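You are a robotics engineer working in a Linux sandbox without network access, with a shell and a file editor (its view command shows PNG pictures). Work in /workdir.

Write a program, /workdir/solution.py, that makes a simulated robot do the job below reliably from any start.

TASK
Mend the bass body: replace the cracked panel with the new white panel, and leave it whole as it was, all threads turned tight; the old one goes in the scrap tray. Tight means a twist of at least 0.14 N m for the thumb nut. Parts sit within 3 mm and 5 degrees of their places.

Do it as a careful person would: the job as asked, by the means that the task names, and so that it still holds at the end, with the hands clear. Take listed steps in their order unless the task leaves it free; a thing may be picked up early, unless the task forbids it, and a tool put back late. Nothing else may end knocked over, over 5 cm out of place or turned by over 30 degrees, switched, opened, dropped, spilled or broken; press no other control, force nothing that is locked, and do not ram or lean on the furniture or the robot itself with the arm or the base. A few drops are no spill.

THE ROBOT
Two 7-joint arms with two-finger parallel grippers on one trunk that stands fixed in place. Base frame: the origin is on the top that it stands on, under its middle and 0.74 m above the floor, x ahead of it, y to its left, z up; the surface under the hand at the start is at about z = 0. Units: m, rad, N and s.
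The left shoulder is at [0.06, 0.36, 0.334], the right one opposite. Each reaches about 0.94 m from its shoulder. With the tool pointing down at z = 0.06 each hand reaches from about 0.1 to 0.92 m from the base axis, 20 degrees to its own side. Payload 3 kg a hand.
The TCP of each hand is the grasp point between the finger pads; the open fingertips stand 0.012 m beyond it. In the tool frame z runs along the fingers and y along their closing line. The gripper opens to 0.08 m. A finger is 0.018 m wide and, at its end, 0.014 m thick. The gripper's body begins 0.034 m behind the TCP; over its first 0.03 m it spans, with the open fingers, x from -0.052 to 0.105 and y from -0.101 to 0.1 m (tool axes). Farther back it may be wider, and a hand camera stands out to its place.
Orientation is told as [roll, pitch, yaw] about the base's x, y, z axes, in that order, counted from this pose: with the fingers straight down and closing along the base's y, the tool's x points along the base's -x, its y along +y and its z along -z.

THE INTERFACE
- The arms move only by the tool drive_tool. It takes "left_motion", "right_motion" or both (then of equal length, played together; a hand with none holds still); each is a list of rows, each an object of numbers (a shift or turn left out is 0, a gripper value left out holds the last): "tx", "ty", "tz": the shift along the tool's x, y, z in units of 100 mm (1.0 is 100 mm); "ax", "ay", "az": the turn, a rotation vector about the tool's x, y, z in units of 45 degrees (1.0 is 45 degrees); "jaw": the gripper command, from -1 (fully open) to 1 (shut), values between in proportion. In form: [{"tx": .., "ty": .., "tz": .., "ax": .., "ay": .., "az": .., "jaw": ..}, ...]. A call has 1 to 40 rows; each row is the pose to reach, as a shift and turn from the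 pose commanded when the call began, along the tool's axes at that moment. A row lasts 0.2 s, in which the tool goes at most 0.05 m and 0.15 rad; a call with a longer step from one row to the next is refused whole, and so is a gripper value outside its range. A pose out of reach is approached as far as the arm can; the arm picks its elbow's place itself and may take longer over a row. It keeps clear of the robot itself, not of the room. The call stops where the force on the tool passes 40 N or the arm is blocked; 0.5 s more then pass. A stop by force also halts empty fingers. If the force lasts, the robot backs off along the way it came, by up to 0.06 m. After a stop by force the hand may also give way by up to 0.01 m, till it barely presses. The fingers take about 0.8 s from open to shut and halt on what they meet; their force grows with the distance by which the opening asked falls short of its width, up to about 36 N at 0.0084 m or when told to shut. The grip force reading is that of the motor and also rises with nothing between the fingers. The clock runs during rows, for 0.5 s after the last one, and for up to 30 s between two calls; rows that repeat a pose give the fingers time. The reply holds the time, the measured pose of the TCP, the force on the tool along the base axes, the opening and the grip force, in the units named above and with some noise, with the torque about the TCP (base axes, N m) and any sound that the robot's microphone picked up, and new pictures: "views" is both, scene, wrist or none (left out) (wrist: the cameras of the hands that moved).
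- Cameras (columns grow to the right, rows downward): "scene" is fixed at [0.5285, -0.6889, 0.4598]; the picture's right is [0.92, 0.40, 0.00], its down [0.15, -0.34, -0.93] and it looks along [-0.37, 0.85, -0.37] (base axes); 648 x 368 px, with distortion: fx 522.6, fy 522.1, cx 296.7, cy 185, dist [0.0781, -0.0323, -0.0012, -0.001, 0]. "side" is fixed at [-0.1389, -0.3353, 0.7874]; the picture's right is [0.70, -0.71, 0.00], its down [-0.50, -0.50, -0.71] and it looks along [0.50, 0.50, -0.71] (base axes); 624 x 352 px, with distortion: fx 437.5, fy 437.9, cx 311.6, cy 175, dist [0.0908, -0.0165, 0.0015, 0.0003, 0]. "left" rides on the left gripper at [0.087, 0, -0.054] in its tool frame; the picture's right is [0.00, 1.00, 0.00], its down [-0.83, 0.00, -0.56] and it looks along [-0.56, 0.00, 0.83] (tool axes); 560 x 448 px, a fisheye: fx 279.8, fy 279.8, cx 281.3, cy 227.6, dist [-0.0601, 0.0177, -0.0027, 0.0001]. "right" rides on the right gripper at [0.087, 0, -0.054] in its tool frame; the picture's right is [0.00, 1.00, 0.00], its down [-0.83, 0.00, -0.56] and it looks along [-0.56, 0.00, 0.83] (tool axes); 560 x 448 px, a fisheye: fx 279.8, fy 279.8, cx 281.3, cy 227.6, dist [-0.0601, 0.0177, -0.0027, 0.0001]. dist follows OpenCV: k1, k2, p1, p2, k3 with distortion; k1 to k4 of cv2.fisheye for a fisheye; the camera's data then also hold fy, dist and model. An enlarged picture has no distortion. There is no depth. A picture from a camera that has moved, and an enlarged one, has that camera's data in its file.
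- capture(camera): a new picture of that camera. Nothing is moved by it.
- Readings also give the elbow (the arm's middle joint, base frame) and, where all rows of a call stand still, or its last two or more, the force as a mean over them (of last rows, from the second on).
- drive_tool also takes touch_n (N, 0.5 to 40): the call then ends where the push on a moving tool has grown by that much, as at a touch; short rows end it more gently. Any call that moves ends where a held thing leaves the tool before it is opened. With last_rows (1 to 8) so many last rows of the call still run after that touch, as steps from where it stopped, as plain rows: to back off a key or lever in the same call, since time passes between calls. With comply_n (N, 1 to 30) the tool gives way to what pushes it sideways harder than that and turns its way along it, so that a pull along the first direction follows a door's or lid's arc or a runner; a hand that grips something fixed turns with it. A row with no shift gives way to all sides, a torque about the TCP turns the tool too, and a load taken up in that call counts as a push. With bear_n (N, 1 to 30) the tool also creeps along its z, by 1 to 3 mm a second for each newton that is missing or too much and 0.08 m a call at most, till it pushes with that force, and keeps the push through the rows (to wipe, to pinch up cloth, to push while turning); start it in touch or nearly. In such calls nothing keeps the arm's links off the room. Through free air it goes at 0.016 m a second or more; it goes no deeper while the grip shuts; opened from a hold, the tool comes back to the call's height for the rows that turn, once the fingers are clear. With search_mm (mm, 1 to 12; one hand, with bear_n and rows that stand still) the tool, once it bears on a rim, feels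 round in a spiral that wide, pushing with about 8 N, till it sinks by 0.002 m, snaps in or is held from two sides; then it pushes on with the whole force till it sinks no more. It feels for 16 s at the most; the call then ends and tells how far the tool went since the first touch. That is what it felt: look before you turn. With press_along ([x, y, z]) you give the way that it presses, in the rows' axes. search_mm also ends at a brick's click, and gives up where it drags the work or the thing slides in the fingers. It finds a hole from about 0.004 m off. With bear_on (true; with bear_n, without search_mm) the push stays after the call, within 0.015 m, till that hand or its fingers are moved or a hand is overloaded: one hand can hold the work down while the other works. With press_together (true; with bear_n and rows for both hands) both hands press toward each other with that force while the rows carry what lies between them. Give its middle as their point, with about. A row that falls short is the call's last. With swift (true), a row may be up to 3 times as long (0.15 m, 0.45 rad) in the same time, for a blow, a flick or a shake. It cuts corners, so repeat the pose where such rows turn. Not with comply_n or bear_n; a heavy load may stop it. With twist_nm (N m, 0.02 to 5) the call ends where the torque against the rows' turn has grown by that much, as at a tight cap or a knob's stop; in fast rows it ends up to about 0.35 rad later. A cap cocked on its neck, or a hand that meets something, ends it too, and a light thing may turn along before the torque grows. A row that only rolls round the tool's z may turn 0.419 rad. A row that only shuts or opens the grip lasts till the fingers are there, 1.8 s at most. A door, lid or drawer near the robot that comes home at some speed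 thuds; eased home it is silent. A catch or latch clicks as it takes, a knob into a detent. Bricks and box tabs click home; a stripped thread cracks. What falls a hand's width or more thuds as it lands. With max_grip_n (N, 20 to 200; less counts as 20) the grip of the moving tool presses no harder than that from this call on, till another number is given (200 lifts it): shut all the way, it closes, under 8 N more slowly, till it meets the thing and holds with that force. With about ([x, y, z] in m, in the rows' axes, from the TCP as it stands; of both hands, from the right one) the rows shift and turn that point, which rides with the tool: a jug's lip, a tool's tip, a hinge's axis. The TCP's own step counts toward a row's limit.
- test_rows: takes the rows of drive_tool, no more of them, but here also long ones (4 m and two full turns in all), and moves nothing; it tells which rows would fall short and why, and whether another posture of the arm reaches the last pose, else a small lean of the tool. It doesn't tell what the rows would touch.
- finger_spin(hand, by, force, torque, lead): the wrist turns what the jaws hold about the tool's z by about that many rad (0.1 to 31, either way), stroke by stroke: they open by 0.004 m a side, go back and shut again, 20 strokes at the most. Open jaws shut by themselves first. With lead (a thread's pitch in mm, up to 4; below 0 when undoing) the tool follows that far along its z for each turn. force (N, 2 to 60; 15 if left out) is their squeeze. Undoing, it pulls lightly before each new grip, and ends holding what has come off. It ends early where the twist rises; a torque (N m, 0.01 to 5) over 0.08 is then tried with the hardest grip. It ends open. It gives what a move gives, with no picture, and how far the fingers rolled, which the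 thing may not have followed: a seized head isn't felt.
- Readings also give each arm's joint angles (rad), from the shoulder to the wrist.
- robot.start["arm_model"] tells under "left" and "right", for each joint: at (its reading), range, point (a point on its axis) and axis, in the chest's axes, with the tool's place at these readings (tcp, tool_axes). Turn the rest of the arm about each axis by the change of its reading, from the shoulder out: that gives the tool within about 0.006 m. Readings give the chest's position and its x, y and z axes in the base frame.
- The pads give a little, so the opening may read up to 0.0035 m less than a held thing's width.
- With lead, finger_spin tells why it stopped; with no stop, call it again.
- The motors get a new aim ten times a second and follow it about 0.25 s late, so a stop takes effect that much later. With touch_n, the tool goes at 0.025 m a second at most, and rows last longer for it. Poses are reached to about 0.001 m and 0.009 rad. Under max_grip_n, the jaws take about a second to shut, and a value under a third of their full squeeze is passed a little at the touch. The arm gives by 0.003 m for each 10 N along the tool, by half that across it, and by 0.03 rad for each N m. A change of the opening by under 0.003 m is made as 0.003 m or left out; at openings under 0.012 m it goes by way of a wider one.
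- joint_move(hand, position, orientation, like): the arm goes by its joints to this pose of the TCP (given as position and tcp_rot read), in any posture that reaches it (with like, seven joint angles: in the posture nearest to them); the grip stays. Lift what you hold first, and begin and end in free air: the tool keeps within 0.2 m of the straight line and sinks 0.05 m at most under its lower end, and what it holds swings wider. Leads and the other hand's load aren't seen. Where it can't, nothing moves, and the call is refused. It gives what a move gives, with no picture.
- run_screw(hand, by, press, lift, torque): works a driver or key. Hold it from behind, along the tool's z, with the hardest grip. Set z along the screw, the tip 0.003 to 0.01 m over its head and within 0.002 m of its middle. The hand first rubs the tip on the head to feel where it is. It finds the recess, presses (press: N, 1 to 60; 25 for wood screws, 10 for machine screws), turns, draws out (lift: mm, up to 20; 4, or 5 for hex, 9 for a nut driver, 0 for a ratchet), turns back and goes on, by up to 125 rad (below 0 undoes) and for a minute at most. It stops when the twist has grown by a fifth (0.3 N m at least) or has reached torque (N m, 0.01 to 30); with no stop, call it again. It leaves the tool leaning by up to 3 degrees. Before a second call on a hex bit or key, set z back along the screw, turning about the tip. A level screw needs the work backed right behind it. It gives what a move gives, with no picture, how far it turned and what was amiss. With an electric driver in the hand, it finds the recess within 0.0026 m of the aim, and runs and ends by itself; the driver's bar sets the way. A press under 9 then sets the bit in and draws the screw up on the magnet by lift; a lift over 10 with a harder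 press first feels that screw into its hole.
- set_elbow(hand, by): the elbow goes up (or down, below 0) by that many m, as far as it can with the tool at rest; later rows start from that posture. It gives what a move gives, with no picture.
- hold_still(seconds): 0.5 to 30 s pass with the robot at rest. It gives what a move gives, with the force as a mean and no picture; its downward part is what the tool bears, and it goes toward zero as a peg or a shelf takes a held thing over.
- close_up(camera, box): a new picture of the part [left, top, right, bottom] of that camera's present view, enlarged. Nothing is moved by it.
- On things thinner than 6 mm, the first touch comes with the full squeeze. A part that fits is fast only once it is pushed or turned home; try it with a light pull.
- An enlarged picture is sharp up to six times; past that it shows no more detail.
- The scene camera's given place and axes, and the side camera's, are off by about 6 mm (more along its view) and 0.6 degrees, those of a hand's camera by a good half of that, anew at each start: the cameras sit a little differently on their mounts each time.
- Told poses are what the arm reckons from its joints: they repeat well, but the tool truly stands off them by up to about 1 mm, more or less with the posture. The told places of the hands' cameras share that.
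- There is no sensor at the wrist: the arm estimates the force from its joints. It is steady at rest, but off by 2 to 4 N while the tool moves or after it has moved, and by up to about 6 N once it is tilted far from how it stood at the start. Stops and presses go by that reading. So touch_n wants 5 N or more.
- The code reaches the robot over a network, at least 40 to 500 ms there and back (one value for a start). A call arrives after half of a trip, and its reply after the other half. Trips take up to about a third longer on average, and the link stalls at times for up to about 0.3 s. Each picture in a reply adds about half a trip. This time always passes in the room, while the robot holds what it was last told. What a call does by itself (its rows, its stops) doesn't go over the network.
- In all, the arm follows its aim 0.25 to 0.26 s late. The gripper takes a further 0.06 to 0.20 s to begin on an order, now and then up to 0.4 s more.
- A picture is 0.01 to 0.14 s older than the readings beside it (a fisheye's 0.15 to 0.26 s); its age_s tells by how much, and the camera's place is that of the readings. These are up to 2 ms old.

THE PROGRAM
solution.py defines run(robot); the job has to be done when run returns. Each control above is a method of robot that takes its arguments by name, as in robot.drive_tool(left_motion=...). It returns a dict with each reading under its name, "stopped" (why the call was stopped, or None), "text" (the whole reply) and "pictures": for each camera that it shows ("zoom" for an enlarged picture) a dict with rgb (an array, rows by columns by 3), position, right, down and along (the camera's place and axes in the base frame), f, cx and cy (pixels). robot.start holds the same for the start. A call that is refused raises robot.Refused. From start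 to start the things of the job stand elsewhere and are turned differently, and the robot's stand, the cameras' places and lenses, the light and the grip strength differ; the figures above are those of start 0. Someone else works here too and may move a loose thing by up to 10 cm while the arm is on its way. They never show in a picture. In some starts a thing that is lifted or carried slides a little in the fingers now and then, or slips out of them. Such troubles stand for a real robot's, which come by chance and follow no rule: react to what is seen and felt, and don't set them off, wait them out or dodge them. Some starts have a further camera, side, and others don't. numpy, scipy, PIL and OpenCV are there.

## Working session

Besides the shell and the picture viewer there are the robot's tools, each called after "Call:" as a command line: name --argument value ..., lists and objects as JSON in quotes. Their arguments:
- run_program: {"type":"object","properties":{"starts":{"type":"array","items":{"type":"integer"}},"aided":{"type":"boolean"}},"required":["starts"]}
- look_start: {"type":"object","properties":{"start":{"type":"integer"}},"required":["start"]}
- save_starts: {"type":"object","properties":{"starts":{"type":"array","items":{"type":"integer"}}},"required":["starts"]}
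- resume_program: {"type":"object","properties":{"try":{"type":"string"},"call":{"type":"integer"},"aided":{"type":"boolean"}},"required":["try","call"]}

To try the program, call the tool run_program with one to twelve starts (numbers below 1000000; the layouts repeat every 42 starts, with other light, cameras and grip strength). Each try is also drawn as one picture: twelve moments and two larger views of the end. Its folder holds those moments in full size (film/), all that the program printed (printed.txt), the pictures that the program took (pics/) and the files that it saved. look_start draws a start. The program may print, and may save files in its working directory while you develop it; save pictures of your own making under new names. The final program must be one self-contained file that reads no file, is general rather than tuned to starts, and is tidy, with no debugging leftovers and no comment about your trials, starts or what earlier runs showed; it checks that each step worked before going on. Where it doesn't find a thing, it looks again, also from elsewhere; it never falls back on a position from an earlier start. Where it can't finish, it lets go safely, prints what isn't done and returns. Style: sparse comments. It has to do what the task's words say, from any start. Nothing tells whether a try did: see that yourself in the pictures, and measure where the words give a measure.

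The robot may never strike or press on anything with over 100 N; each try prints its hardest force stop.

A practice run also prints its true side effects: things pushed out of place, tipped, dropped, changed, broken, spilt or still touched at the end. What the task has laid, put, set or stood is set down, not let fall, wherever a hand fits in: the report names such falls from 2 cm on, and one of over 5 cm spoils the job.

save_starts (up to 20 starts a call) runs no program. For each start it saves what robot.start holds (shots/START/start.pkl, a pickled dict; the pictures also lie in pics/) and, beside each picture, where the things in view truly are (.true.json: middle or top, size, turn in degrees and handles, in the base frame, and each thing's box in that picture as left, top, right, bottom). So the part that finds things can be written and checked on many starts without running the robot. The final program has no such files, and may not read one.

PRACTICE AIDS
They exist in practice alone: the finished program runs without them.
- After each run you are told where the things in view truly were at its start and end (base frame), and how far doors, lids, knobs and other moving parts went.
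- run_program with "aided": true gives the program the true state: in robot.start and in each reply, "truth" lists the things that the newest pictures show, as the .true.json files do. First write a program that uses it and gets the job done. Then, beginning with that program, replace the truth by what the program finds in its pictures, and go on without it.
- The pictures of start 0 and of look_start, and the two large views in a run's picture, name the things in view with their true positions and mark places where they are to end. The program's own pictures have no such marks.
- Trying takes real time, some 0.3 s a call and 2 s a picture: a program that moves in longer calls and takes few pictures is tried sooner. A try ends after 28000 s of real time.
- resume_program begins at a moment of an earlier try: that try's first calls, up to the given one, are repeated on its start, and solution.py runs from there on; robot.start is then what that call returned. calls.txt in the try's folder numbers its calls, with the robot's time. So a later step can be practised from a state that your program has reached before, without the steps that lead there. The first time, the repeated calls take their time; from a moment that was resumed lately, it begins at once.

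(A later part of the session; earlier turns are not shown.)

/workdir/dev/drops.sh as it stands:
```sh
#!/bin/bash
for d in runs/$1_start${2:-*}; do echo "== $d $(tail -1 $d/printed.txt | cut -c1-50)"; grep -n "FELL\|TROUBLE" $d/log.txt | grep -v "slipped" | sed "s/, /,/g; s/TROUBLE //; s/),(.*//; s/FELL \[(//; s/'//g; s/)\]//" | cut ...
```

Call:
run_program --starts '[74,75,76,77,78,79,80,81]' --aided true

```text
start 74: the program ran to its end; ended at 1121 s after 534 calls; force stops 0; side effects: none; picture: runs/034_start74/film.png
truly, at the start (base frame, m): white panel middle [0.273, 0.275, 0.012], turned -90.0 degrees; thumb nut middle [0.304, 0.059, 0.056], turned -90.0 degrees; dome knob middle [0.304, 0.059, 0.071], turned -90.0 degrees; thumb nut middle [0.304, 0.011, 0.056], turned -90.0 degrees; dome knob middle [0.304, 0.011, 0.071], turned -90.0 degrees; thumb nut middle [0.304, -0.037, 0.056], turned -90.0 degrees; dome knob middle [0.304, -0.037, 0.071], turned -90.0 degrees; switch tip middle [0.304, -0.085, 0.067], turned -90.0 degrees; cracked panel middle [0.304, -0.013, 0.048], turned -90.0 degrees; scrap tray top [0.391, 0.329, 0.004], turned -100.0 degrees; leaflet middle [0.604, 0.371, 0.133], turned -90.0 degrees; scrap tray middle [0.391, 0.329, 0.013], turned -100.0 degrees; bass body middle [0.399, -0.09, 0.038], turned -90.0 degrees
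truly, at the end (base frame, m): white panel middle [0.305, -0.009, 0.048], turned -91.0 degrees; thumb nut middle [0.306, 0.063, 0.056], turned 92.0 degrees; dome knob middle [0.306, 0.063, 0.071], turned -92.0 degrees; thumb nut middle [0.305, 0.015, 0.056], turned 108.0 degrees; dome knob middle [0.305, 0.015, 0.071], turned -91.0 degrees; thumb nut middle [0.304, -0.033, 0.056], turned 22.0 degrees; dome knob middle [0.304, -0.033, 0.071], turned -91.0 degrees; switch tip middle [0.304, -0.081, 0.067], turned -91.0 degrees; cracked panel middle [0.393, 0.327, 0.008], turned -100.0 degrees; scrap tray top [0.391, 0.329, 0.004], turned -100.0 degrees; bass body middle [0.399, -0.087, 0.038], turned -91.0 degrees; patch plug middle [0.341, -0.521, 0.007], turned 132.0 degrees; patch plug middle [0.299, -0.521, 0.007], turned 8.0 degrees; power plug middle [0.257, -0.528, 0.006], turned 8.0 degrees; patch lead middle [0.32, -0.638, 0.003]; power plug middle [0.215, -0.528, 0.006], turned 98.0 degrees
Done.

start 75: the program ran to its end; ended at 1335 s after 570 calls; force stops 0; side effects: none; picture: runs/034_start75/film.png
truly, at the start (base frame, m): white panel middle [0.273, 0.175, 0.012], turned -90.0 degrees; thumb nut middle [0.304, -0.041, 0.056], turned -90.0 degrees; dome knob middle [0.304, -0.041, 0.071], turned -90.0 degrees; thumb nut middle [0.304, -0.089, 0.056], turned -90.0 degrees; dome knob middle [0.304, -0.089, 0.071], turned -90.0 degrees; thumb nut middle [0.304, -0.137, 0.056], turned -90.0 degrees; dome knob middle [0.304, -0.137, 0.071], turned -90.0 degrees; switch tip middle [0.304, -0.185, 0.067], turned -90.0 degrees; cracked panel middle [0.304, -0.113, 0.048], turned -90.0 degrees; scrap tray top [0.418, 0.216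, 0.004], turned -83.0 degrees; leaflet middle [0.607, 0.26, 0.133], turned -89.0 degrees; bass body middle [0.399, -0.19, 0.038], turned -90.0 degrees; scrap tray middle [0.418, 0.216, 0.013], turned -83.0 degrees
truly, at the end (base frame, m): white panel middle [0.302, -0.111, 0.048], turned -90.0 degrees; thumb nut middle [0.303, -0.039, 0.056], turned 107.0 degrees; dome knob middle [0.303, -0.039, 0.071], turned -90.0 degrees; thumb nut middle [0.303, -0.087, 0.056], turned 103.0 degrees; dome knob middle [0.303, -0.087, 0.071], turned -91.0 degrees; thumb nut middle [0.303, -0.135, 0.056], turned 104.0 degrees; dome knob middle [0.303, -0.135, 0.071], turned -90.0 degrees; switch tip middle [0.302, -0.183, 0.067], turned -90.0 degrees; cracked panel middle [0.42, 0.215, 0.008], turned -83.0 degrees; scrap tray top [0.418, 0.216, 0.004], turned -83.0 degrees; bass body middle [0.397, -0.188, 0.038], turned -90.0 degrees; patch plug middle [0.341, -0.621, 0.007], turned 132.0 degrees; patch plug middle [0.299, -0.621, 0.007], turned 8.0 degrees; power plug middle [0.257, -0.628, 0.006], turned 8.0 degrees; scrap tray middle [0.418, 0.216, 0.013], turned -83.0 degrees
Done.

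start 76: the program ran to its end; ended at 1163 s after 561 calls; force stops 0; side effects: none; picture: runs/034_start76/film.png
truly, at the start (base frame, m): white panel middle [0.273, 0.175, 0.012], turned -90.0 degrees; thumb nut middle [0.304, -0.041, 0.056], turned -90.0 degrees; dome knob middle [0.304, -0.041, 0.071], turned -90.0 degrees; thumb nut middle [0.304, -0.089, 0.056], turned -90.0 degrees; dome knob middle [0.304, -0.089, 0.071], turned -90.0 degrees; thumb nut middle [0.304, -0.137, 0.056], turned -90.0 degrees; dome knob middle [0.304, -0.137, 0.071], turned -90.0 degrees; switch tip middle [0.304, -0.185, 0.067], turned -90.0 degrees; cracked panel middle [0.304, -0.113, 0.048], turned -90.0 degrees; scrap tray top [0.422, 0.198, 0.004], turned -94.0 degrees; leaflet middle [0.603, 0.268, 0.133], turned -92.0 degrees; bass body middle [0.399, -0.19, 0.038], turned -90.0 degrees; scrap tray middle [0.422, 0.198, 0.013], turned -94.0 degrees
truly, at the end (base frame, m): white panel middle [0.305, -0.111, 0.048], turned -90.0 degrees; thumb nut middle [0.306, -0.039, 0.056], turned 91.0 degrees; dome knob middle [0.306, -0.039, 0.071], turned -91.0 degrees; thumb nut middle [0.305, -0.087, 0.056], turned 103.0 degrees; dome knob middle [0.305, -0.087, 0.071], turned -91.0 degrees; thumb nut middle [0.305, -0.135, 0.056], turned 102.0 degrees; dome knob middle [0.305, -0.135, 0.071], turned -91.0 degrees; switch tip middle [0.304, -0.183, 0.067], turned 45.0 degrees; cracked panel middle [0.426, 0.198, 0.008], turned -94.0 degrees; scrap tray top [0.422, 0.198, 0.004], turned -94.0 degrees; bass body middle [0.399, -0.188, 0.038], turned -91.0 degrees; patch plug middle [0.341, -0.621, 0.007], turned 132.0 degrees; patch plug middle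 [0.299, -0.621, 0.007], turned 8.0 degrees; power plug middle [0.257, -0.628, 0.006], turned 8.0 degrees; scrap tray middle [0.422, 0.198, 0.013], turned -94.0 degrees; power plug middle [0.215, -0.628, 0.006], turned 98.0 degrees
Done.

start 77: the program ran to its end; ended at 1642 s after 846 calls; force stops 0; side effects: none; picture: runs/034_start77/film.png
truly, at the start (base frame, m): white panel middle [0.273, 0.125, 0.012], turned -90.0 degrees; thumb nut middle [0.304, -0.091, 0.056], turned -90.0 degrees; dome knob middle [0.304, -0.091, 0.071], turned -90.0 degrees; thumb nut middle [0.304, -0.139, 0.056], turned -90.0 degrees; dome knob middle [0.304, -0.139, 0.071], turned -90.0 degrees; thumb nut middle [0.304, -0.187, 0.056], turned -90.0 degrees; dome knob middle [0.304, -0.187, 0.071], turned -90.0 degrees; switch tip middle [0.304, -0.235, 0.067], turned -90.0 degrees; cracked panel middle [0.304, -0.163, 0.048], turned -90.0 degrees; scrap tray top [0.417, 0.148, 0.004], turned -88.0 degrees; leaflet middle [0.602, 0.207, 0.133], turned -92.0 degrees; scrap tray middle [0.417, 0.148, 0.013], turned -88.0 degrees; bass body middle [0.399, -0.24, 0.038], turned -90.0 degrees
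truly, at the end (base frame, m): white panel middle [0.305, -0.163, 0.048], turned -90.0 degrees; thumb nut middle [0.305, -0.091, 0.056], turned 106.0 degrees; dome knob middle [0.305, -0.091, 0.071], turned -91.0 degrees; thumb nut middle [0.305, -0.139, 0.056], turned 106.0 degrees; dome knob middle [0.305, -0.139, 0.071], turned -90.0 degrees; thumb nut middle [0.305, -0.187, 0.056], turned -1.0 degrees; dome knob middle [0.305, -0.187, 0.071], turned -90.0 degrees; switch tip middle [0.464, -0.281, 0.051], turned -73.0 degrees; cracked panel middle [0.404, 0.136, 0.008], turned -88.0 degrees; scrap tray top [0.417, 0.15, 0.004], turned -88.0 degrees; bass body middle [0.4, -0.24, 0.038], turned -90.0 degrees; leaflet middle [0.602, 0.207, 0.133], turned -92.0 degrees; scrap tray middle [0.417, 0.15, 0.013], turned -88.0 degrees; patch plug middle [0.341, -0.671, 0.007], turned 132.0 degrees; patch plug middle [0.299, -0.671, 0.007], turned 8.0 degrees; power plug middle [0.257, -0.678, 0.006], turned 8.0 degrees
Stopped, as the switch tip was not found. Not done: put on the switch tip

start 78: the program ran to its end; ended at 1106 s after 535 calls; force stops 0; side effects: none; picture: runs/034_start78/film.png
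truly, at the start (base frame, m): white panel middle [0.223, 0.175, 0.012], turned -90.0 degrees; thumb nut middle [0.254, -0.041, 0.056], turned -90.0 degrees; dome knob middle [0.254, -0.041, 0.071], turned -90.0 degrees; thumb nut middle [0.254, -0.089, 0.056], turned -90.0 degrees; dome knob middle [0.254, -0.089, 0.071], turned -90.0 degrees; thumb nut middle [0.254, -0.137, 0.056], turned -90.0 degrees; dome knob middle [0.254, -0.137, 0.071], turned -90.0 degrees; switch tip middle [0.254, -0.185, 0.067], turned -90.0 degrees; cracked panel middle [0.254, -0.113, 0.048], turned -90.0 degrees; scrap tray top [0.347, 0.205, 0.004], turned -92.0 degrees; leaflet middle [0.536, 0.26, 0.133], turned -87.0 degrees; bass body middle [0.349, -0.19, 0.038], turned -90.0 degrees; scrap tray middle [0.347, 0.205, 0.013], turned -92.0 degrees
truly, at the end (base frame, m): white panel middle [0.254, -0.111, 0.048], turned -90.0 degrees; thumb nut middle [0.254, -0.039, 0.056], turned 105.0 degrees; dome knob middle [0.254, -0.039, 0.071], turned -90.0 degrees; thumb nut middle [0.254, -0.087, 0.056], turned 107.0 degrees; dome knob middle [0.254, -0.087, 0.071], turned -90.0 degrees; thumb nut middle [0.254, -0.135, 0.056], turned 108.0 degrees; dome knob middle [0.254, -0.135, 0.071], turned -179.0 degrees; switch tip middle [0.254, -0.183, 0.067], turned -90.0 degrees; cracked panel middle [0.35, 0.203, 0.008], turned -92.0 degrees; scrap tray top [0.347, 0.205, 0.004], turned -92.0 degrees; bass body middle [0.349, -0.189, 0.038], turned -90.0 degrees; patch plug middle [0.291, -0.621, 0.007], turned 132.0 degrees; patch plug middle [0.249, -0.621, 0.007], turned 8.0 degrees; scrap tray middle [0.347, 0.205, 0.013], turned -92.0 degrees
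Done.

start 79: the program ran to its end; ended at 1520 s after 660 calls; force stops 0; side effects: none; picture: runs/034_start79/film.png
truly, at the start (base frame, m): white panel middle [0.218, 0.192, 0.012], turned -92.0 degrees; thumb nut middle [0.254, -0.041, 0.056], turned -90.0 degrees; dome knob middle [0.254, -0.041, 0.071], turned -90.0 degrees; thumb nut middle [0.254, -0.089, 0.056], turned -90.0 degrees; dome knob middle [0.254, -0.089, 0.071], turned -90.0 degrees; thumb nut middle [0.254, -0.137, 0.056], turned -90.0 degrees; dome knob middle [0.254, -0.137, 0.071], turned -90.0 degrees; switch tip middle [0.254, -0.185, 0.067], turned -90.0 degrees; cracked panel middle [0.254, -0.113, 0.048], turned -90.0 degrees; scrap tray top [0.342, 0.203, 0.004], turned -91.0 degrees; leaflet middle [0.553, 0.262, 0.133], turned -90.0 degrees; bass body middle [0.349, -0.19, 0.038], turned -90.0 degrees; scrap tray middle [0.342, 0.203, 0.013], turned -91.0 degrees
truly, at the end (base frame, m): white panel middle [0.255, -0.111, 0.048], turned -91.0 degrees; thumb nut middle [0.255, -0.039, 0.056], turned 9.0 degrees; dome knob middle [0.255, -0.039, 0.071], turned -90.0 degrees; thumb nut middle [0.255, -0.087, 0.056], turned 106.0 degrees; dome knob middle [0.255, -0.087, 0.071], turned -90.0 degrees; thumb nut middle [0.255, -0.135, 0.056], turned 69.0 degrees; dome knob middle [0.255, -0.135, 0.071], turned -91.0 degrees; switch tip middle [0.254, -0.183, 0.067], turned 99.0 degrees; cracked panel middle [0.344, 0.202, 0.008], turned -91.0 degrees; scrap tray top [0.342, 0.203, 0.004], turned -91.0 degrees; bass body middle [0.349, -0.188, 0.038], turned -91.0 degrees; patch plug middle [0.291, -0.621, 0.007], turned 132.0 degrees; scrap tray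 middle [0.342, 0.203, 0.013], turned -91.0 degrees; patch plug middle [0.249, -0.621, 0.007], turned 8.0 degrees
Done.

start 80: the program ran to its end; ended at 1734 s after 769 calls; force stops 1, the hardest at 40 N; side effects: none; picture: runs/034_start80/film.png
truly, at the start (base frame, m): white panel middle [0.173, 0.225, 0.012], turned -90.0 degrees; thumb nut middle [0.204, 0.009, 0.056], turned -90.0 degrees; dome knob middle [0.204, 0.009, 0.071], turned -90.0 degrees; thumb nut middle [0.204, -0.039, 0.056], turned -90.0 degrees; dome knob middle [0.204, -0.039, 0.071], turned -90.0 degrees; thumb nut middle [0.204, -0.087, 0.056], turned -90.0 degrees; dome knob middle [0.204, -0.087, 0.071], turned -90.0 degrees; switch tip middle [0.204, -0.135, 0.067], turned -90.0 degrees; cracked panel middle [0.204, -0.063, 0.048], turned -90.0 degrees; scrap tray top [0.341, 0.241, 0.004], turned -93.0 degrees; leaflet middle [0.516, 0.311, 0.133], turned -89.0 degrees; bass body middle [0.299, -0.14, 0.038], turned -90.0 degrees; scrap tray middle [0.341, 0.241, 0.013], turned -93.0 degrees
truly, at the end (base frame, m): white panel middle [0.204, -0.062, 0.048], turned -90.0 degrees; thumb nut middle [0.205, 0.01, 0.056], turned 110.0 degrees; dome knob middle [0.205, 0.01, 0.071], turned -91.0 degrees; thumb nut middle [0.205, -0.038, 0.056], turned 89.0 degrees; dome knob middle [0.205, -0.038, 0.071], turned -2.0 degrees; thumb nut middle [0.204, -0.086, 0.056], turned 105.0 degrees; dome knob middle [0.204, -0.086, 0.071], turned -90.0 degrees; switch tip middle [0.204, -0.134, 0.067], turned -176.0 degrees; cracked panel middle [0.342, 0.242, 0.008], turned -92.0 degrees; scrap tray top [0.341, 0.241, 0.004], turned -93.0 degrees; bass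 body middle [0.299, -0.139, 0.038], turned -90.0 degrees; patch plug middle [0.241, -0.571, 0.007], turned 132.0 degrees; scrap tray middle [0.341, 0.241, 0.013], turned -93.0 degrees; patch plug middle [0.199, -0.571, 0.007], turned 8.0 degrees
Done.

start 81: the program ran to its end; ended at 1385 s after 640 calls; force stops 0; side effects: none; picture: runs/034_start81/film.png
truly, at the start (base frame, m): white panel middle [0.223, 0.175, 0.012], turned -90.0 degrees; thumb nut middle [0.254, -0.041, 0.056], turned -90.0 degrees; dome knob middle [0.254, -0.041, 0.071], turned -90.0 degrees; thumb nut middle [0.254, -0.089, 0.056], turned -90.0 degrees; dome knob middle [0.254, -0.089, 0.071], turned -90.0 degrees; thumb nut middle [0.254, -0.137, 0.056], turned -90.0 degrees; dome knob middle [0.254, -0.137, 0.071], turned -90.0 degrees; switch tip middle [0.254, -0.185, 0.067], turned -90.0 degrees; cracked panel middle [0.254, -0.113, 0.048], turned -90.0 degrees; scrap tray top [0.327, 0.191, 0.004], turned -91.0 degrees; leaflet middle [0.558, 0.268, 0.133], turned -93.0 degrees; bass body middle [0.349, -0.19, 0.038], turned -90.0 degrees; scrap tray middle [0.327, 0.191, 0.013], turned -91.0 degrees
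truly, at the end (base frame, m): white panel middle [0.253, -0.112, 0.048], turned -89.0 degrees; thumb nut middle [0.253, -0.04, 0.056], turned 111.0 degrees; dome knob middle [0.253, -0.04, 0.071], turned -91.0 degrees; thumb nut middle [0.253, -0.088, 0.056], turned 107.0 degrees; dome knob middle [0.253, -0.088, 0.071], turned -97.0 degrees; thumb nut middle [0.253, -0.136, 0.056], turned 142.0 degrees; dome knob middle [0.253, -0.136, 0.071], turned -90.0 degrees; switch tip middle [0.253, -0.184, 0.067], turned -180.0 degrees; cracked panel middle [0.328, 0.19, 0.008], turned -91.0 degrees; scrap tray top [0.327, 0.191, 0.004], turned -91.0 degrees; bass body middle [0.348, -0.188, 0.038], turned -90.0 degrees; patch plug middle [0.291, -0.621, 0.007], turned 132.0 degrees; scrap tray middle [0.327, 0.191, 0.013], turned -91.0 degrees; patch plug middle [0.249, -0.621, 0.007], turned 8.0 degrees
Done.
```

```bash
cd /workdir && ls && wc -l src/*.py solution.py && cat build.sh && dev/drops.sh 034 77
```

```text
__pycache__
build.sh
dev
lay.py
mont.py
pics
runs
shots
solution.py
src
src_v1
start0
v
   128 src/aid1.py
    86 src/aid2.py
    45 src/dev.py
   194 src/hand.py
   646 src/job.py
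     4 src/sab.py
    18 src/t1.py
    20 src/t2.py
    24 src/t3.py
    18 src/t4.py
    17 src/t5.py
    17 src/t6.py
    27 src/t7.py
   283 src/view.py
  1172 solution.py
  2699 total
#!/bin/bash
cd /workdir
if [ "$1" = final ]; then cat src/hand.py src/view.py src/job.py | grep -v '#DEV' > solution.py
else cat src/hand.py src/dev.py src/view.py src/job.py $1 > solution.py; fi
python3 -m py_compile solution.py && python3 -m pyflakes solution.py 2>/dev/null
true
== runs/034_start77 Stopped, as the switch tip was not found. Not done
47:dome kn,[0.43,-0.121,0.053],-90.0,0;106:thumb n,[0.304,-0.091,0.056],-90.0,0;162:thumb n,[0.345,-0.12,0.048],118.0,0;300:cracked,[0.304,-0.163,0.048],-90.0,0;329:cracked,[0.304,-0.162,0.048],-90.0,0;359:cracked,[0.403,0.134,0.008],-88.0,0;405:scrap the cracked panel cannot be gripped where it lies;433:white p,[0.273,0.125,0.012],-90.0,0;457:white p,[0.27,0.125,0.012],-89.0,0;486:white p,[0.304,-0.163,0.048],-90.0,0;742:switch ,[0.306,-0.251,0.059],-175.0,90;770:switch ,[0.464,-0.281,0.051],-73.0,89;808:put_on the switch tip was not found;846:put_on the switch tip was not found;884:put_on the switch tip was not found;922:put_on the switch tip was not found;960:put_on the switch tip was not found;997:put_on the switch tip was not found;1034:put_on the switch tip was not found;
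```

```bash
cd /workdir && cat src/hand.py src/view.py
```

```text
"""Mend the bass body: swap the cracked control panel for the white one.

The left hand takes off the switch tip, knobs and thumb nuts, stands them on the body and puts them back;
the right hand moves the two panels. Things are found by fitting their outlines in the hand cameras' pictures.
"""
import math

import cv2
import numpy as np
from scipy.spatial.transform import Rotation as Rot

DOWN = np.diag([-1.0, 1.0, -1.0])
UP = np.array([0.0, 0.0, 1.0])
QUARTER = math.pi / 2


class Trouble(Exception):
    """A step did not work."""


class Slipped(Trouble):
    """The held thing has left the fingers."""


def turn(vector):
    return Rot.from_rotvec(vector).as_matrix()


def spin(angle):
    return turn([0, 0, angle])


def nearest(angle, to, period=2 * math.pi):
    return angle + period * round((to - angle) / period)


def at(p, z):
    return np.array([p[0], p[1], z])


def gap(a, b):
    return math.hypot(a[0] - b[0], a[1] - b[1])


def pose(place, yaw, lean=(0, 0)):
    """A pose of the tool: its place, its yaw (not wrapped) and its lean about the base's x and y."""
    return np.array([*place, yaw, *lean], float)


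def axes_of(p):
    return turn([p[4], p[5], 0]) @ spin(p[3]) @ DOWN


def pose_of(place, axes, near):
    m = axes @ DOWN
    yaw = nearest(math.atan2(m[1, 0] - m[0, 1], m[0, 0] + m[1, 1]), near)
    return pose(place, yaw, Rot.from_matrix(m @ spin(-yaw)).as_rotvec()[:2])


def raised(p, height):
    return p + [0, 0, height, 0, 0, 0]


def row(start, end):
    axes = axes_of(start)
    shift = axes.T @ (end[:3] - start[:3]) * 10
    twist = Rot.from_matrix(axes.T @ axes_of(end)).as_rotvec() / (math.pi / 4)
    return dict(zip(('tx', 'ty', 'tz', 'ax', 'ay', 'az'), map(float, (*shift, *twist))))


def jaw(opening):
    return {'jaw': float(1 - opening / 0.04)}


class Hand:
    """One arm with its camera. aim is the pose last commanded, load the width of what it holds."""

    def __init__(self, robot, side):
        self.robot, self.side, self.reply = robot, side, robot.start
        self.aim, self.load, self.mount = self.pose, None, np.zeros(6)

    def read(self, name):
        return np.array(self.reply[f'{self.side}_{name}'], float)

    @property
    def pose(self):
        q = self.read('joint angles')
        wound = (q[6] - q[0] - q[2]) * (1 if self.side == 'left' else -1)
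        return pose_of(self.read('position'), Rot.from_euler('xyz', self.read('tcp_rot')).as_matrix() @ DOWN, wound)

    @property
    def opening(self):
        return float(self.read('opening'))

    def call(self, name, **args):
        try:
            self.reply = getattr(self.robot, name)(**args)
        except self.robot.Refused as refusal:
            raise Trouble(f'a move was refused: {refusal}')
        trace(self, name, args)  #DEV
        return self.reply['stopped'] or ''

    def heard(self, sound):
        return any(line.startswith('heard') and sound in line for line in self.reply['text'].splitlines())

    def drive(self, rows, end, **args):
        """Play rows that lead to the pose end; tells whether a touch, twist or search that was asked for ended them."""
        start = self.aim
        stopped = self.call('drive_tool', **{f'{self.side}_motion': rows}, **args)
        short = 'out of reach' in self.reply['text']
        now, scale = self.pose, np.array([1, 1, 1, 0.1, 0.1, 0.1])
        now[3] = nearest(now[3], start[3] + (end[3] - start[3]) / 2)
        felt = bool(stopped) and bool(args.keys() & {'touch_n', 'twist_nm', 'search_mm'})
        if felt:
            way = (end - start) * scale
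            end = start + (end - start) * ((now - start) * scale @ way) / (way @ way + 1e-12)
        if short or (stopped and 'asked' not in stopped):
            self.aim = now
        else:
            self.aim = end + (0.3 * (now - end) if np.abs((now - end) * scale).max() < 0.002 else 0)
        if self.load and (self.opening < self.load - 0.005 or 'left the tool' in stopped):
            self.load = None
            raise Slipped('a part slipped from the fingers')
        if short or (stopped and not felt):
            raise Trouble(f'the {self.side} hand ' + ('cannot reach there' if short else 'met something'))
        return felt

    def move(self, *stops, step=0.035, opening=None, rest=0, touch=None, picture=False):
        """Go straight from pose to pose; with touch (N), tells whether it touched on the way."""
        path = []
        for start, end in zip((self.aim, *stops), stops):
            way = end - start
            n = max(1, math.ceil(np.linalg.norm(way[:3]) / step), math.ceil((abs(way[3]) + math.hypot(*way[4:])) / 0.13))
            path += [start + way * i / n for i in range(1, n + 1)]
        path += path[-1:] * rest
        while path:
            count = min([40] + [max(i, 1) for i, p in enumerate(path) if abs(p[3] - self.aim[3]) > 2.9])
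            part, path = path[:count], path[count:]
            rows = [{**row(self.aim, p), **({} if opening is None else jaw(opening))} for p in part]
            sabotage(self, rows, touch)  #DEV
            args = {'touch_n': touch} if touch else {'views': 'wrist'} if picture and not path else {}
            if self.drive(rows, part[-1], **args):
                return True
        return False

    def upright(self, z, yaw=None):
        """The pose straight over or under the present one, with the fingers pointing down."""
        return pose(at(self.aim, z), self.aim[3] if yaw is None else yaw)

    def settle(self, to, **args):
        self.move(to, rest=1, **args)
        for _ in range(2):
            if gap(self.pose, to) > 0.0008:
                self.move(to, rest=2)

    def look(self, *stops, **args):
        self.move(*stops, rest=2, picture=True, **args)
        return View(self.reply['pictures'][self.side], self.mount, self.opening > 0.038)

    def reaches(self, poses):
        report = self.robot.test_rows(**{f'{self.side}_motion': [row(self.aim, p) for p in poses]})
        trace_test(report)  #DEV
        return 'would fall short' not in report['text']

    def open(self, opening):
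        self.load = None
        self.drive([jaw(opening)], self.aim)

    def shut(self, width):
        self.drive([jaw(0)], self.aim)
        if not -0.004 < self.opening - width < 0.002:
            raise Trouble('the grasp missed')
        self.load = width

    def grip(self, to, width, slack=0.003):
        """Come down over a thing and shut on it; tells whether the fingers got to within slack of their depth."""
        self.settle(to - [*axes_of(to)[:, 2] * (self.aim[2] - to[2]), 0, 0, 0])
        if self.move(to, step=0.005, touch=10):
            if self.pose[2] > to[2] + slack:
                return False
            self.move(raised(self.aim, 0.001))
        self.shut(width)
        return True

    def probe(self, force):
        """Feel round for a bore, then push with this force."""
        self.drive([{}, {}], self.aim, bear_n=force, search_mm=5)

    def roll(self, angle, sink=0.0, step=0.41, before=(), after=(), **args):
        """Turn about the tool's z (above 0 clockwise) while going along it by sink."""
        n = max(1, math.ceil(abs(angle) / step))
        rows = [{'az': float(angle * i / n / (math.pi / 4)), 'tz': float(sink * 10 * i / n)} for i in range(1, n + 1)]
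        rows = [*before, *rows, *({**rows[-1], **extra} for extra in after)]
        return self.drive(rows, self.aim - [0, 0, sink, angle, 0, 0], **args)


# Colours are [log brightness, log red/green, log green/blue].
TEAL = np.array([4.54, -0.33, 0.10])


class Shape:
    """A convex solid about its middle, with its colour and that colour's spread."""

    def __init__(self, name, points, colour, spread):
        self.name, self.points = name, np.asarray(points, float)
        self.colour, self.spread = np.array(colour), np.array(spread)
        self.half = self.points.max(0)
        self.round = self.half[0] < 0.02

    def likeness(self, tones):
        return np.exp(-0.5 * np.sum(((tones - self.colour) / self.spread) ** 2, -1))


def turned(profile):
    """Points of a solid of revolution from (radius, height) pairs in mm."""
    a = np.linspace(0, 2 * math.pi, 40, endpoint=False)
    return np.array([[r * math.cos(t), r * math.sin(t), z] for r, z in profile for t in a]) / 1000


def slab(length, width, height, corner):
    """Points of a box with rounded upright edges, sizes in mm."""
    ring = [[math.copysign(length / 2 - corner, math.cos(t)) + corner * math.cos(t),
             math.copysign(width / 2 - corner, math.sin(t)) + corner * math.sin(t)]
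            for k in range(4) for t in k * QUARTER + np.linspace(0.001, QUARTER - 0.001, 6)]
    return np.array([[x, y, z] for x, y in ring for z in (-height / 2, height / 2)]) / 1000


POSTS = (-0.072, -0.024, 0.024, 0.072)  # along a panel; the first is the switch
HOLE = 0.0046
OLD_PANEL = Shape('cracked panel', slab(192, 42, 8, 8), [4.35, 0.25, 0.80], [0.45, 0.12, 0.16])
NEW_PANEL = Shape('white panel', slab(192, 42, 8, 8), [5.10, 0.05, 0.20], [0.35, 0.10, 0.14])
TRAY = Shape('scrap tray', slab(237, 98, 25, 10), [3.90, 1.10, 0.35], [0.60, 0.30, 0.25])
TIP = Shape('switch tip', turned([(7, -10), (6.9, 6.3), (5.8, 8), (3, 9.4), (0, 10)]), [3.96, 0.66, 1.48], [0.6, 0.18, 0.5])
KNOB = Shape('dome knob', turned([(10.7, -9), (10.5, 6.3), (7, 7.9), (0, 9)]), [3.10, 0.10, 0.20], [0.45, 0.3, 0.3])
NUT = Shape('thumb nut', turned([(10.8, -4), (10.8, 4)]), [4.10, 0.28, 1.10], [0.9, 0.22, 0.42])


class Thing:
    """A shape at a pose, with the holes that show in it. sure is the share of its outline that the last fit found."""

    def __init__(self, shape, place, axes=None, holes=()):
        self.shape, self.place, self.holes = shape, np.array(place, float), holes
        self.axes = np.eye(3) if axes is None else np.array(axes)
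        self.sure = 0.0

    @property
    def yaw(self):
        return math.atan2(self.axes[1, 0], self.axes[0, 0])

    @property
    def tilt(self):
        return math.acos(np.clip(self.axes[2, 2], -1, 1))

    @property
    def foot(self):
        return self.place[2] + np.min(self.shape.points @ self.axes[2])

    def point(self, *local):
        return self.place + self.axes @ local

    def shifted(self, change):
        return Thing(self.shape, self.point(*change[:3]), self.axes @ turn(change[3:]), self.holes)


def tones(rgb):
    log = np.log(rgb + 4.0)
    return np.stack([log.mean(-1), log[..., 0] - log[..., 1], log[..., 1] - log[..., 2]], -1)


class View:
    """A picture of a hand camera. mount corrects its told pose: a shift and a turn in its own axes."""

    def __init__(self, picture, mount, fingers_apart=False):
        self.rgb, self.fingers_apart = np.asarray(picture['rgb'], np.float32), fingers_apart
        self.told = np.array(picture['position'], float)
        u, _, v = np.linalg.svd(np.array([picture['right'], picture['down'], picture['along']], float).T)
        self.told_axes = u @ v
        self.focal = np.array([picture['f'], picture.get('fy', picture['f'])])
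        self.centre = np.array([picture['cx'], picture['cy']])
        self.dist = picture['dist'] if picture.get('model') == 'fisheye' else None
        self.set_mount(mount)
        all_tones = tones(self.rgb[::4, ::4]).reshape(-1, 3)
        teal = all_tones[(all_tones[:, 1] < -0.18) & (all_tones[:, 0] > 3.6)]
        self.cast = np.clip(np.median(teal, 0) - TEAL, [-0.4, -0.08, -0.08], [0.4, 0.08, 0.08]) if len(teal) > 300 else 0

    def set_mount(self, mount):
        self.eye = self.told + self.told_axes @ mount[:3]
        self.axes = self.told_axes @ turn(mount[3:])

    def project(self, points):
        c = (points - self.eye) @ self.axes
        if self.dist is None:
            return self.centre + self.focal * c[..., :2] / np.maximum(c[..., 2:], 1e-6)
        r = np.hypot(c[..., 0], c[..., 1]) + 1e-12
        a = np.minimum(np.arctan2(r, c[..., 2]), 1.6)
        bent = a * np.polyval([*self.dist[::-1], 1.0], a * a)
        return self.centre + self.focal * c[..., :2] * (bent / r)[..., None]

    def shows(self, points):
        """Which points lie in the picture, and above or between the fingers that fill its lower part."""
        c, pixels = (points - self.eye) @ self.axes, self.project(points)
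        across, down, ahead = np.moveaxis(c, -1, 0)
        inside = np.all((pixels > 4) & (pixels < np.array(self.rgb.shape[1::-1]) - 5), -1)
        between = self.fingers_apart & (np.abs(across) < 0.15 * ahead) & (down < 0.7 * ahead)
        return inside & ((down < 0.26 * ahead) | between) & (ahead > 0.55 * np.linalg.norm(c, axis=-1))

    def in_line(self, a, b):
        """Whether a lies on the line of sight to b."""
        ray = (a - self.eye) / np.linalg.norm(a - self.eye)
        return np.linalg.norm(np.cross(ray, b - self.eye)) < 0.01

    def sample(self, pixels):
        return cv2.remap(self.rgb, pixels.astype(np.float32), None, cv2.INTER_LINEAR, borderMode=cv2.BORDER_REPLICATE)

    def plan(self, middle, half, z, cell):
        """The level plane z about middle as a map: colours, places, and which cells are shown."""
        x, y = (middle[i] + np.arange(-half[i], half[i] + cell / 2, cell) for i in (0, 1))
        places = np.stack([*np.meshgrid(x, y), np.full((len(y), len(x)), z)], -1)
        return self.sample(self.project(places)), places, self.shows(places)

    def sees_bore(self, thing):
        """Whether the top of a standing thing has a dark middle."""
        middle, rim = (self.sample(self.project(turned([(r, 0)]) + thing.place + UP * thing.shape.half[2])[None]).mean()
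                       for r in (2, 7))
        log('BORE', thing.shape.name, middle, rim)  #DEV
        return middle < 0.5 * rim

    def trace(self, thing, ring, count, side):
        """Points along a closed line of the thing, with their pixels and normals (outward for side 1)."""
        ring = np.vstack([ring, ring[:1]])
        way = np.r_[0, np.cumsum(np.linalg.norm(np.diff(ring, axis=0), axis=1))]
        stops = np.linspace(0, way[-1], count, endpoint=False)
        points, before, after = (np.stack([np.interp((stops + d) % way[-1], way, c) for c in ring.T], 1)
                                 for d in (0, -0.0005, 0.0005))
        pixels, a, b = (self.project(p @ thing.axes.T + thing.place) for p in (points, before, after))
        normals = (b - a)[:, ::-1] * [1, -1]
        normals /= np.linalg.norm(normals, axis=1, keepdims=True) + 1e-9
        return points, pixels, normals * side * np.sign(np.sum(normals * (pixels - pixels.mean(0))))

    def outline(self, thing):
        """The shown points of the thing's silhouette (in its own axes), their pixels and outward normals."""
        shape = thing.shape
        rays = shape.points @ thing.axes.T + thing.place - self.eye
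        ahead = np.mean(rays / np.linalg.norm(rays, axis=1, keepdims=True), 0)
        flat = rays @ np.linalg.svd(ahead[None])[2][1:].T / np.maximum(rays @ ahead, 1e-4)[:, None]
        hull = shape.points[cv2.convexHull(np.float32(flat * 1000), returnPoints=False)[:, 0]]
        lines = [self.trace(thing, hull, 70 if shape.round else 200, 1)]
        lines += [self.trace(thing, turned([(HOLE * 1000, 4)]) + [u, 0, 0], 20, -1) for u in thing.holes]
        points, pixels, normals = (np.vstack(part) for part in zip(*lines))
        height = points @ thing.axes[2] if shape.round else points[:, 2]
        clear_of_foot = height > -0.8 * shape.half[2]  # shadows and reflections blur the foot
        keep = self.shows(points @ thing.axes.T + thing.place) & clear_of_foot
        return points[keep], pixels[keep], normals[keep]

    def edges(self, thing, reach):
        """Where the picture has the thing's edge, within reach pixels of its outline."""
        points, pixels, normals = self.outline(thing)
        if len(points) == 0:
            return points, pixels, normals, 0
        steps = np.arange(-reach - 3, reach + 3.1, 0.5)
        lines = pixels[:, None] + steps[:, None] * normals[:, None]
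        along = normals[:, None, ::-1] * [1, -1]
        rgb = sum(self.sample(lines + d * along) for d in (-1, 0, 1)) / 3
        slope = np.linalg.norm(rgb[:, 8:-4] - rgb[:, 4:-8], axis=-1)
        inner, outer = (thing.shape.likeness(tones(part) - self.cast)
                        for part in ((rgb[:, :-12] + rgb[:, 2:-10]) / 2, (rgb[:, 12:] + rgb[:, 10:-2]) / 2))
        score = slope * np.sqrt(inner) * np.clip(1.2 - outer / (inner + 1e-6), 0.1, 1)
        score *= np.exp(-0.5 * (steps[6:-6] / reach) ** 2)
        rows, last = np.arange(len(points)), slope.shape[1] - 2
        best = np.clip(score.argmax(1), 1, last)
        good = score[rows, best] > 4
        for _ in range(2):
            best = np.clip(best + np.stack([slope[rows, best + d] for d in (-1, 0, 1)]).argmax(0) - 1, 1, last)
        low, top, high = (slope[rows, best + d] for d in (-1, 0, 1))
        good &= (top >= low) & (top >= high)
        offset = steps[6:-6][best] + 0.25 * (high - low) / np.maximum(2 * top - low - high, 1e-6)
        return points[good], (pixels + offset[:, None] * normals)[good], normals[good], len(points)


# How far a pose may be off, in shift and turn along its own axes; zero holds it.
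UPRIGHT = np.array([0.01, 0.01, 0, 0, 0, 0])
LOOSE = np.array([0.01, 0.01, 0.004, 0, 0, 0])
LEVEL = np.array([0.01, 0.01, 0, 0, 0, 0.1])
TILTED = np.array([0.01, 0.01, 0.005, 0.03, 0.03, 0.05])
FREE = np.array([0.015, 0.015, 0.015, 0.2, 0.2, 0.2])
IN_HAND = np.array([0.008, 0.0007, 0.004, 0.01, 0.1, 0.01])
MOUNT_PLAY = np.array([0.003, 0.003, 0.003, 0.008, 0.008, 0.008])
NEAR, WIDE = (9, 5, 3, 2), (20, 14, 9, 5, 3, 2)  # pixels within which edges are sought, round by round


def fit(views, things, play, reaches=NEAR, mount=None):
    """Move the things (and the camera's mount, if given) till their outlines lie on the pictures' edges."""
    play = np.vstack([np.broadcast_to(play, (len(things), 6)), MOUNT_PLAY * (mount is not None), np.full(6, 0.0)])
    play[-1, :len(things)] = 0.4
    free, change = play > 0, np.zeros_like(play)

    def posed():
        if mount is not None:
            for view in views:
                view.set_mount(mount + change[-2])
        return [thing.shifted(c) for thing, c in zip(things, change)]

    def misses(found):
        now = posed()
        return [np.sum((view.project(points @ now[k].axes.T + now[k].place) - pixels) * normals, 1) + change[-1, k]
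                for view, k, (points, pixels, normals, _) in found]

    def residuals(x, found):
        change[free] = x * play[free]
        return np.concatenate(misses(found))

    x = np.zeros(free.sum())
    for reach in reaches:
        found = [(view, k, view.edges(thing, reach)) for k, thing in enumerate(posed()) for view in views]
        miss = residuals(x, found)
        slopes = np.stack([(residuals(x + d, found) - miss) / 0.01 for d in 0.01 * np.eye(len(x))], 1)
        step = np.zeros_like(x)
        for scale in np.array([1, 0.5, 0.3, 0.2, 0.2, 0.2]) * reach:
            weighted = slopes.T / (1 + ((miss + slopes @ step) / scale) ** 2) ** 2 / (0.5 * reach) ** 2
            step = -np.linalg.solve(weighted @ slopes + np.eye(len(x)), weighted @ miss + x)
        x += step
        residuals(x, found)
    result, hits, seen = posed(), np.zeros(len(things)), np.zeros(len(things))
    for miss, (_, k, edges) in zip(misses(found), found):
        hits[k] += np.sum(np.abs(miss) < 1)
        seen[k] += edges[3]
    for k, thing in enumerate(result):
        thing.sure = hits[k] / max(seen[k], 50)
        thing.swell = change[-1, k]  #DEV
    return result if mount is None else (result, mount + change[-2])


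def best_fit(views, guesses, play, reaches=NEAR):
    return max((fit(views, [guess], play, reaches)[0] for guess in guesses), key=lambda thing: thing.sure)


def search(view, shape, middle, half, z, count=1):
    """The likeliest level poses of a shape at height z about middle, best first."""
    cell = 0.0015 if shape.round else 0.003
    rgb, places, shown = view.plan(middle, np.add(half, shape.half[0] + 0.01), z, cell)
    like = np.float32(np.sqrt(shape.likeness(tones(rgb) - view.cast)) * shown)
    n = int((shape.half[0] + 0.025) / cell)
    x, y = np.meshgrid(*[np.arange(-n, n + 1) * cell] * 2)
    best, angle = np.full(like.shape, -1.0), np.zeros(like.shape)
    for yaw in [0.0] if shape.round else np.arange(0, math.pi, math.pi / 48):
        u, v = x * math.cos(yaw) + y * math.sin(yaw), y * math.cos(yaw) - x * math.sin(yaw)
        out = np.hypot(x, y) - shape.half[0] if shape.round else np.maximum(abs(u) - shape.half[0], abs(v) - shape.half[1])
        core, rim = out < 0, (out > 0.003) & (out < 0.012)
        score = cv2.filter2D(like, -1, np.float32(core / core.sum() - rim / rim.sum()), borderType=cv2.BORDER_CONSTANT)
        angle[score > best] = yaw
        best = np.maximum(best, score)
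    found = []
    for _ in range(count):
        i = np.unravel_index(best.argmax(), best.shape)
        if best[i] < 0.2:
            break
        found.append(Thing(shape, places[i], spin(angle[i])))
        found[-1].sure = best[i]
        best[np.linalg.norm(places - places[i], axis=-1) < 2 * shape.half[1]] = -1
    return found


def in_any_attitude(views, guess):
    """The best fit of a thing that may have fallen; it counts as level unless another attitude fits clearly better."""
    shape = guess.shape
    if shape is TRAY:
        return best_fit(views, [guess], LEVEL, WIDE)
    if shape.round:
        level = best_fit(views, [Thing(shape, guess.place)], FREE * [1, 1, 1, 0, 0, 0], WIDE)
        others = [spin(a) @ turn([0, QUARTER, 0]) for a in np.arange(8) * math.pi / 4] + [guess.axes]
    else:
        level = best_fit(views, [Thing(shape, guess.place, spin(guess.yaw), POSTS)], FREE * [1, 1, 1, 0, 0, 1], WIDE)
        others = [guess.axes @ turn([0, pitch, 0]) for pitch in (-0.3, 0, 0.3)]
    if level.sure > 0.95:
        return level
    other = best_fit(views, [Thing(shape, guess.place, axes, level.holes) for axes in others], FREE, WIDE)
    return other if other.sure > level.sure + 0.08 else level
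```

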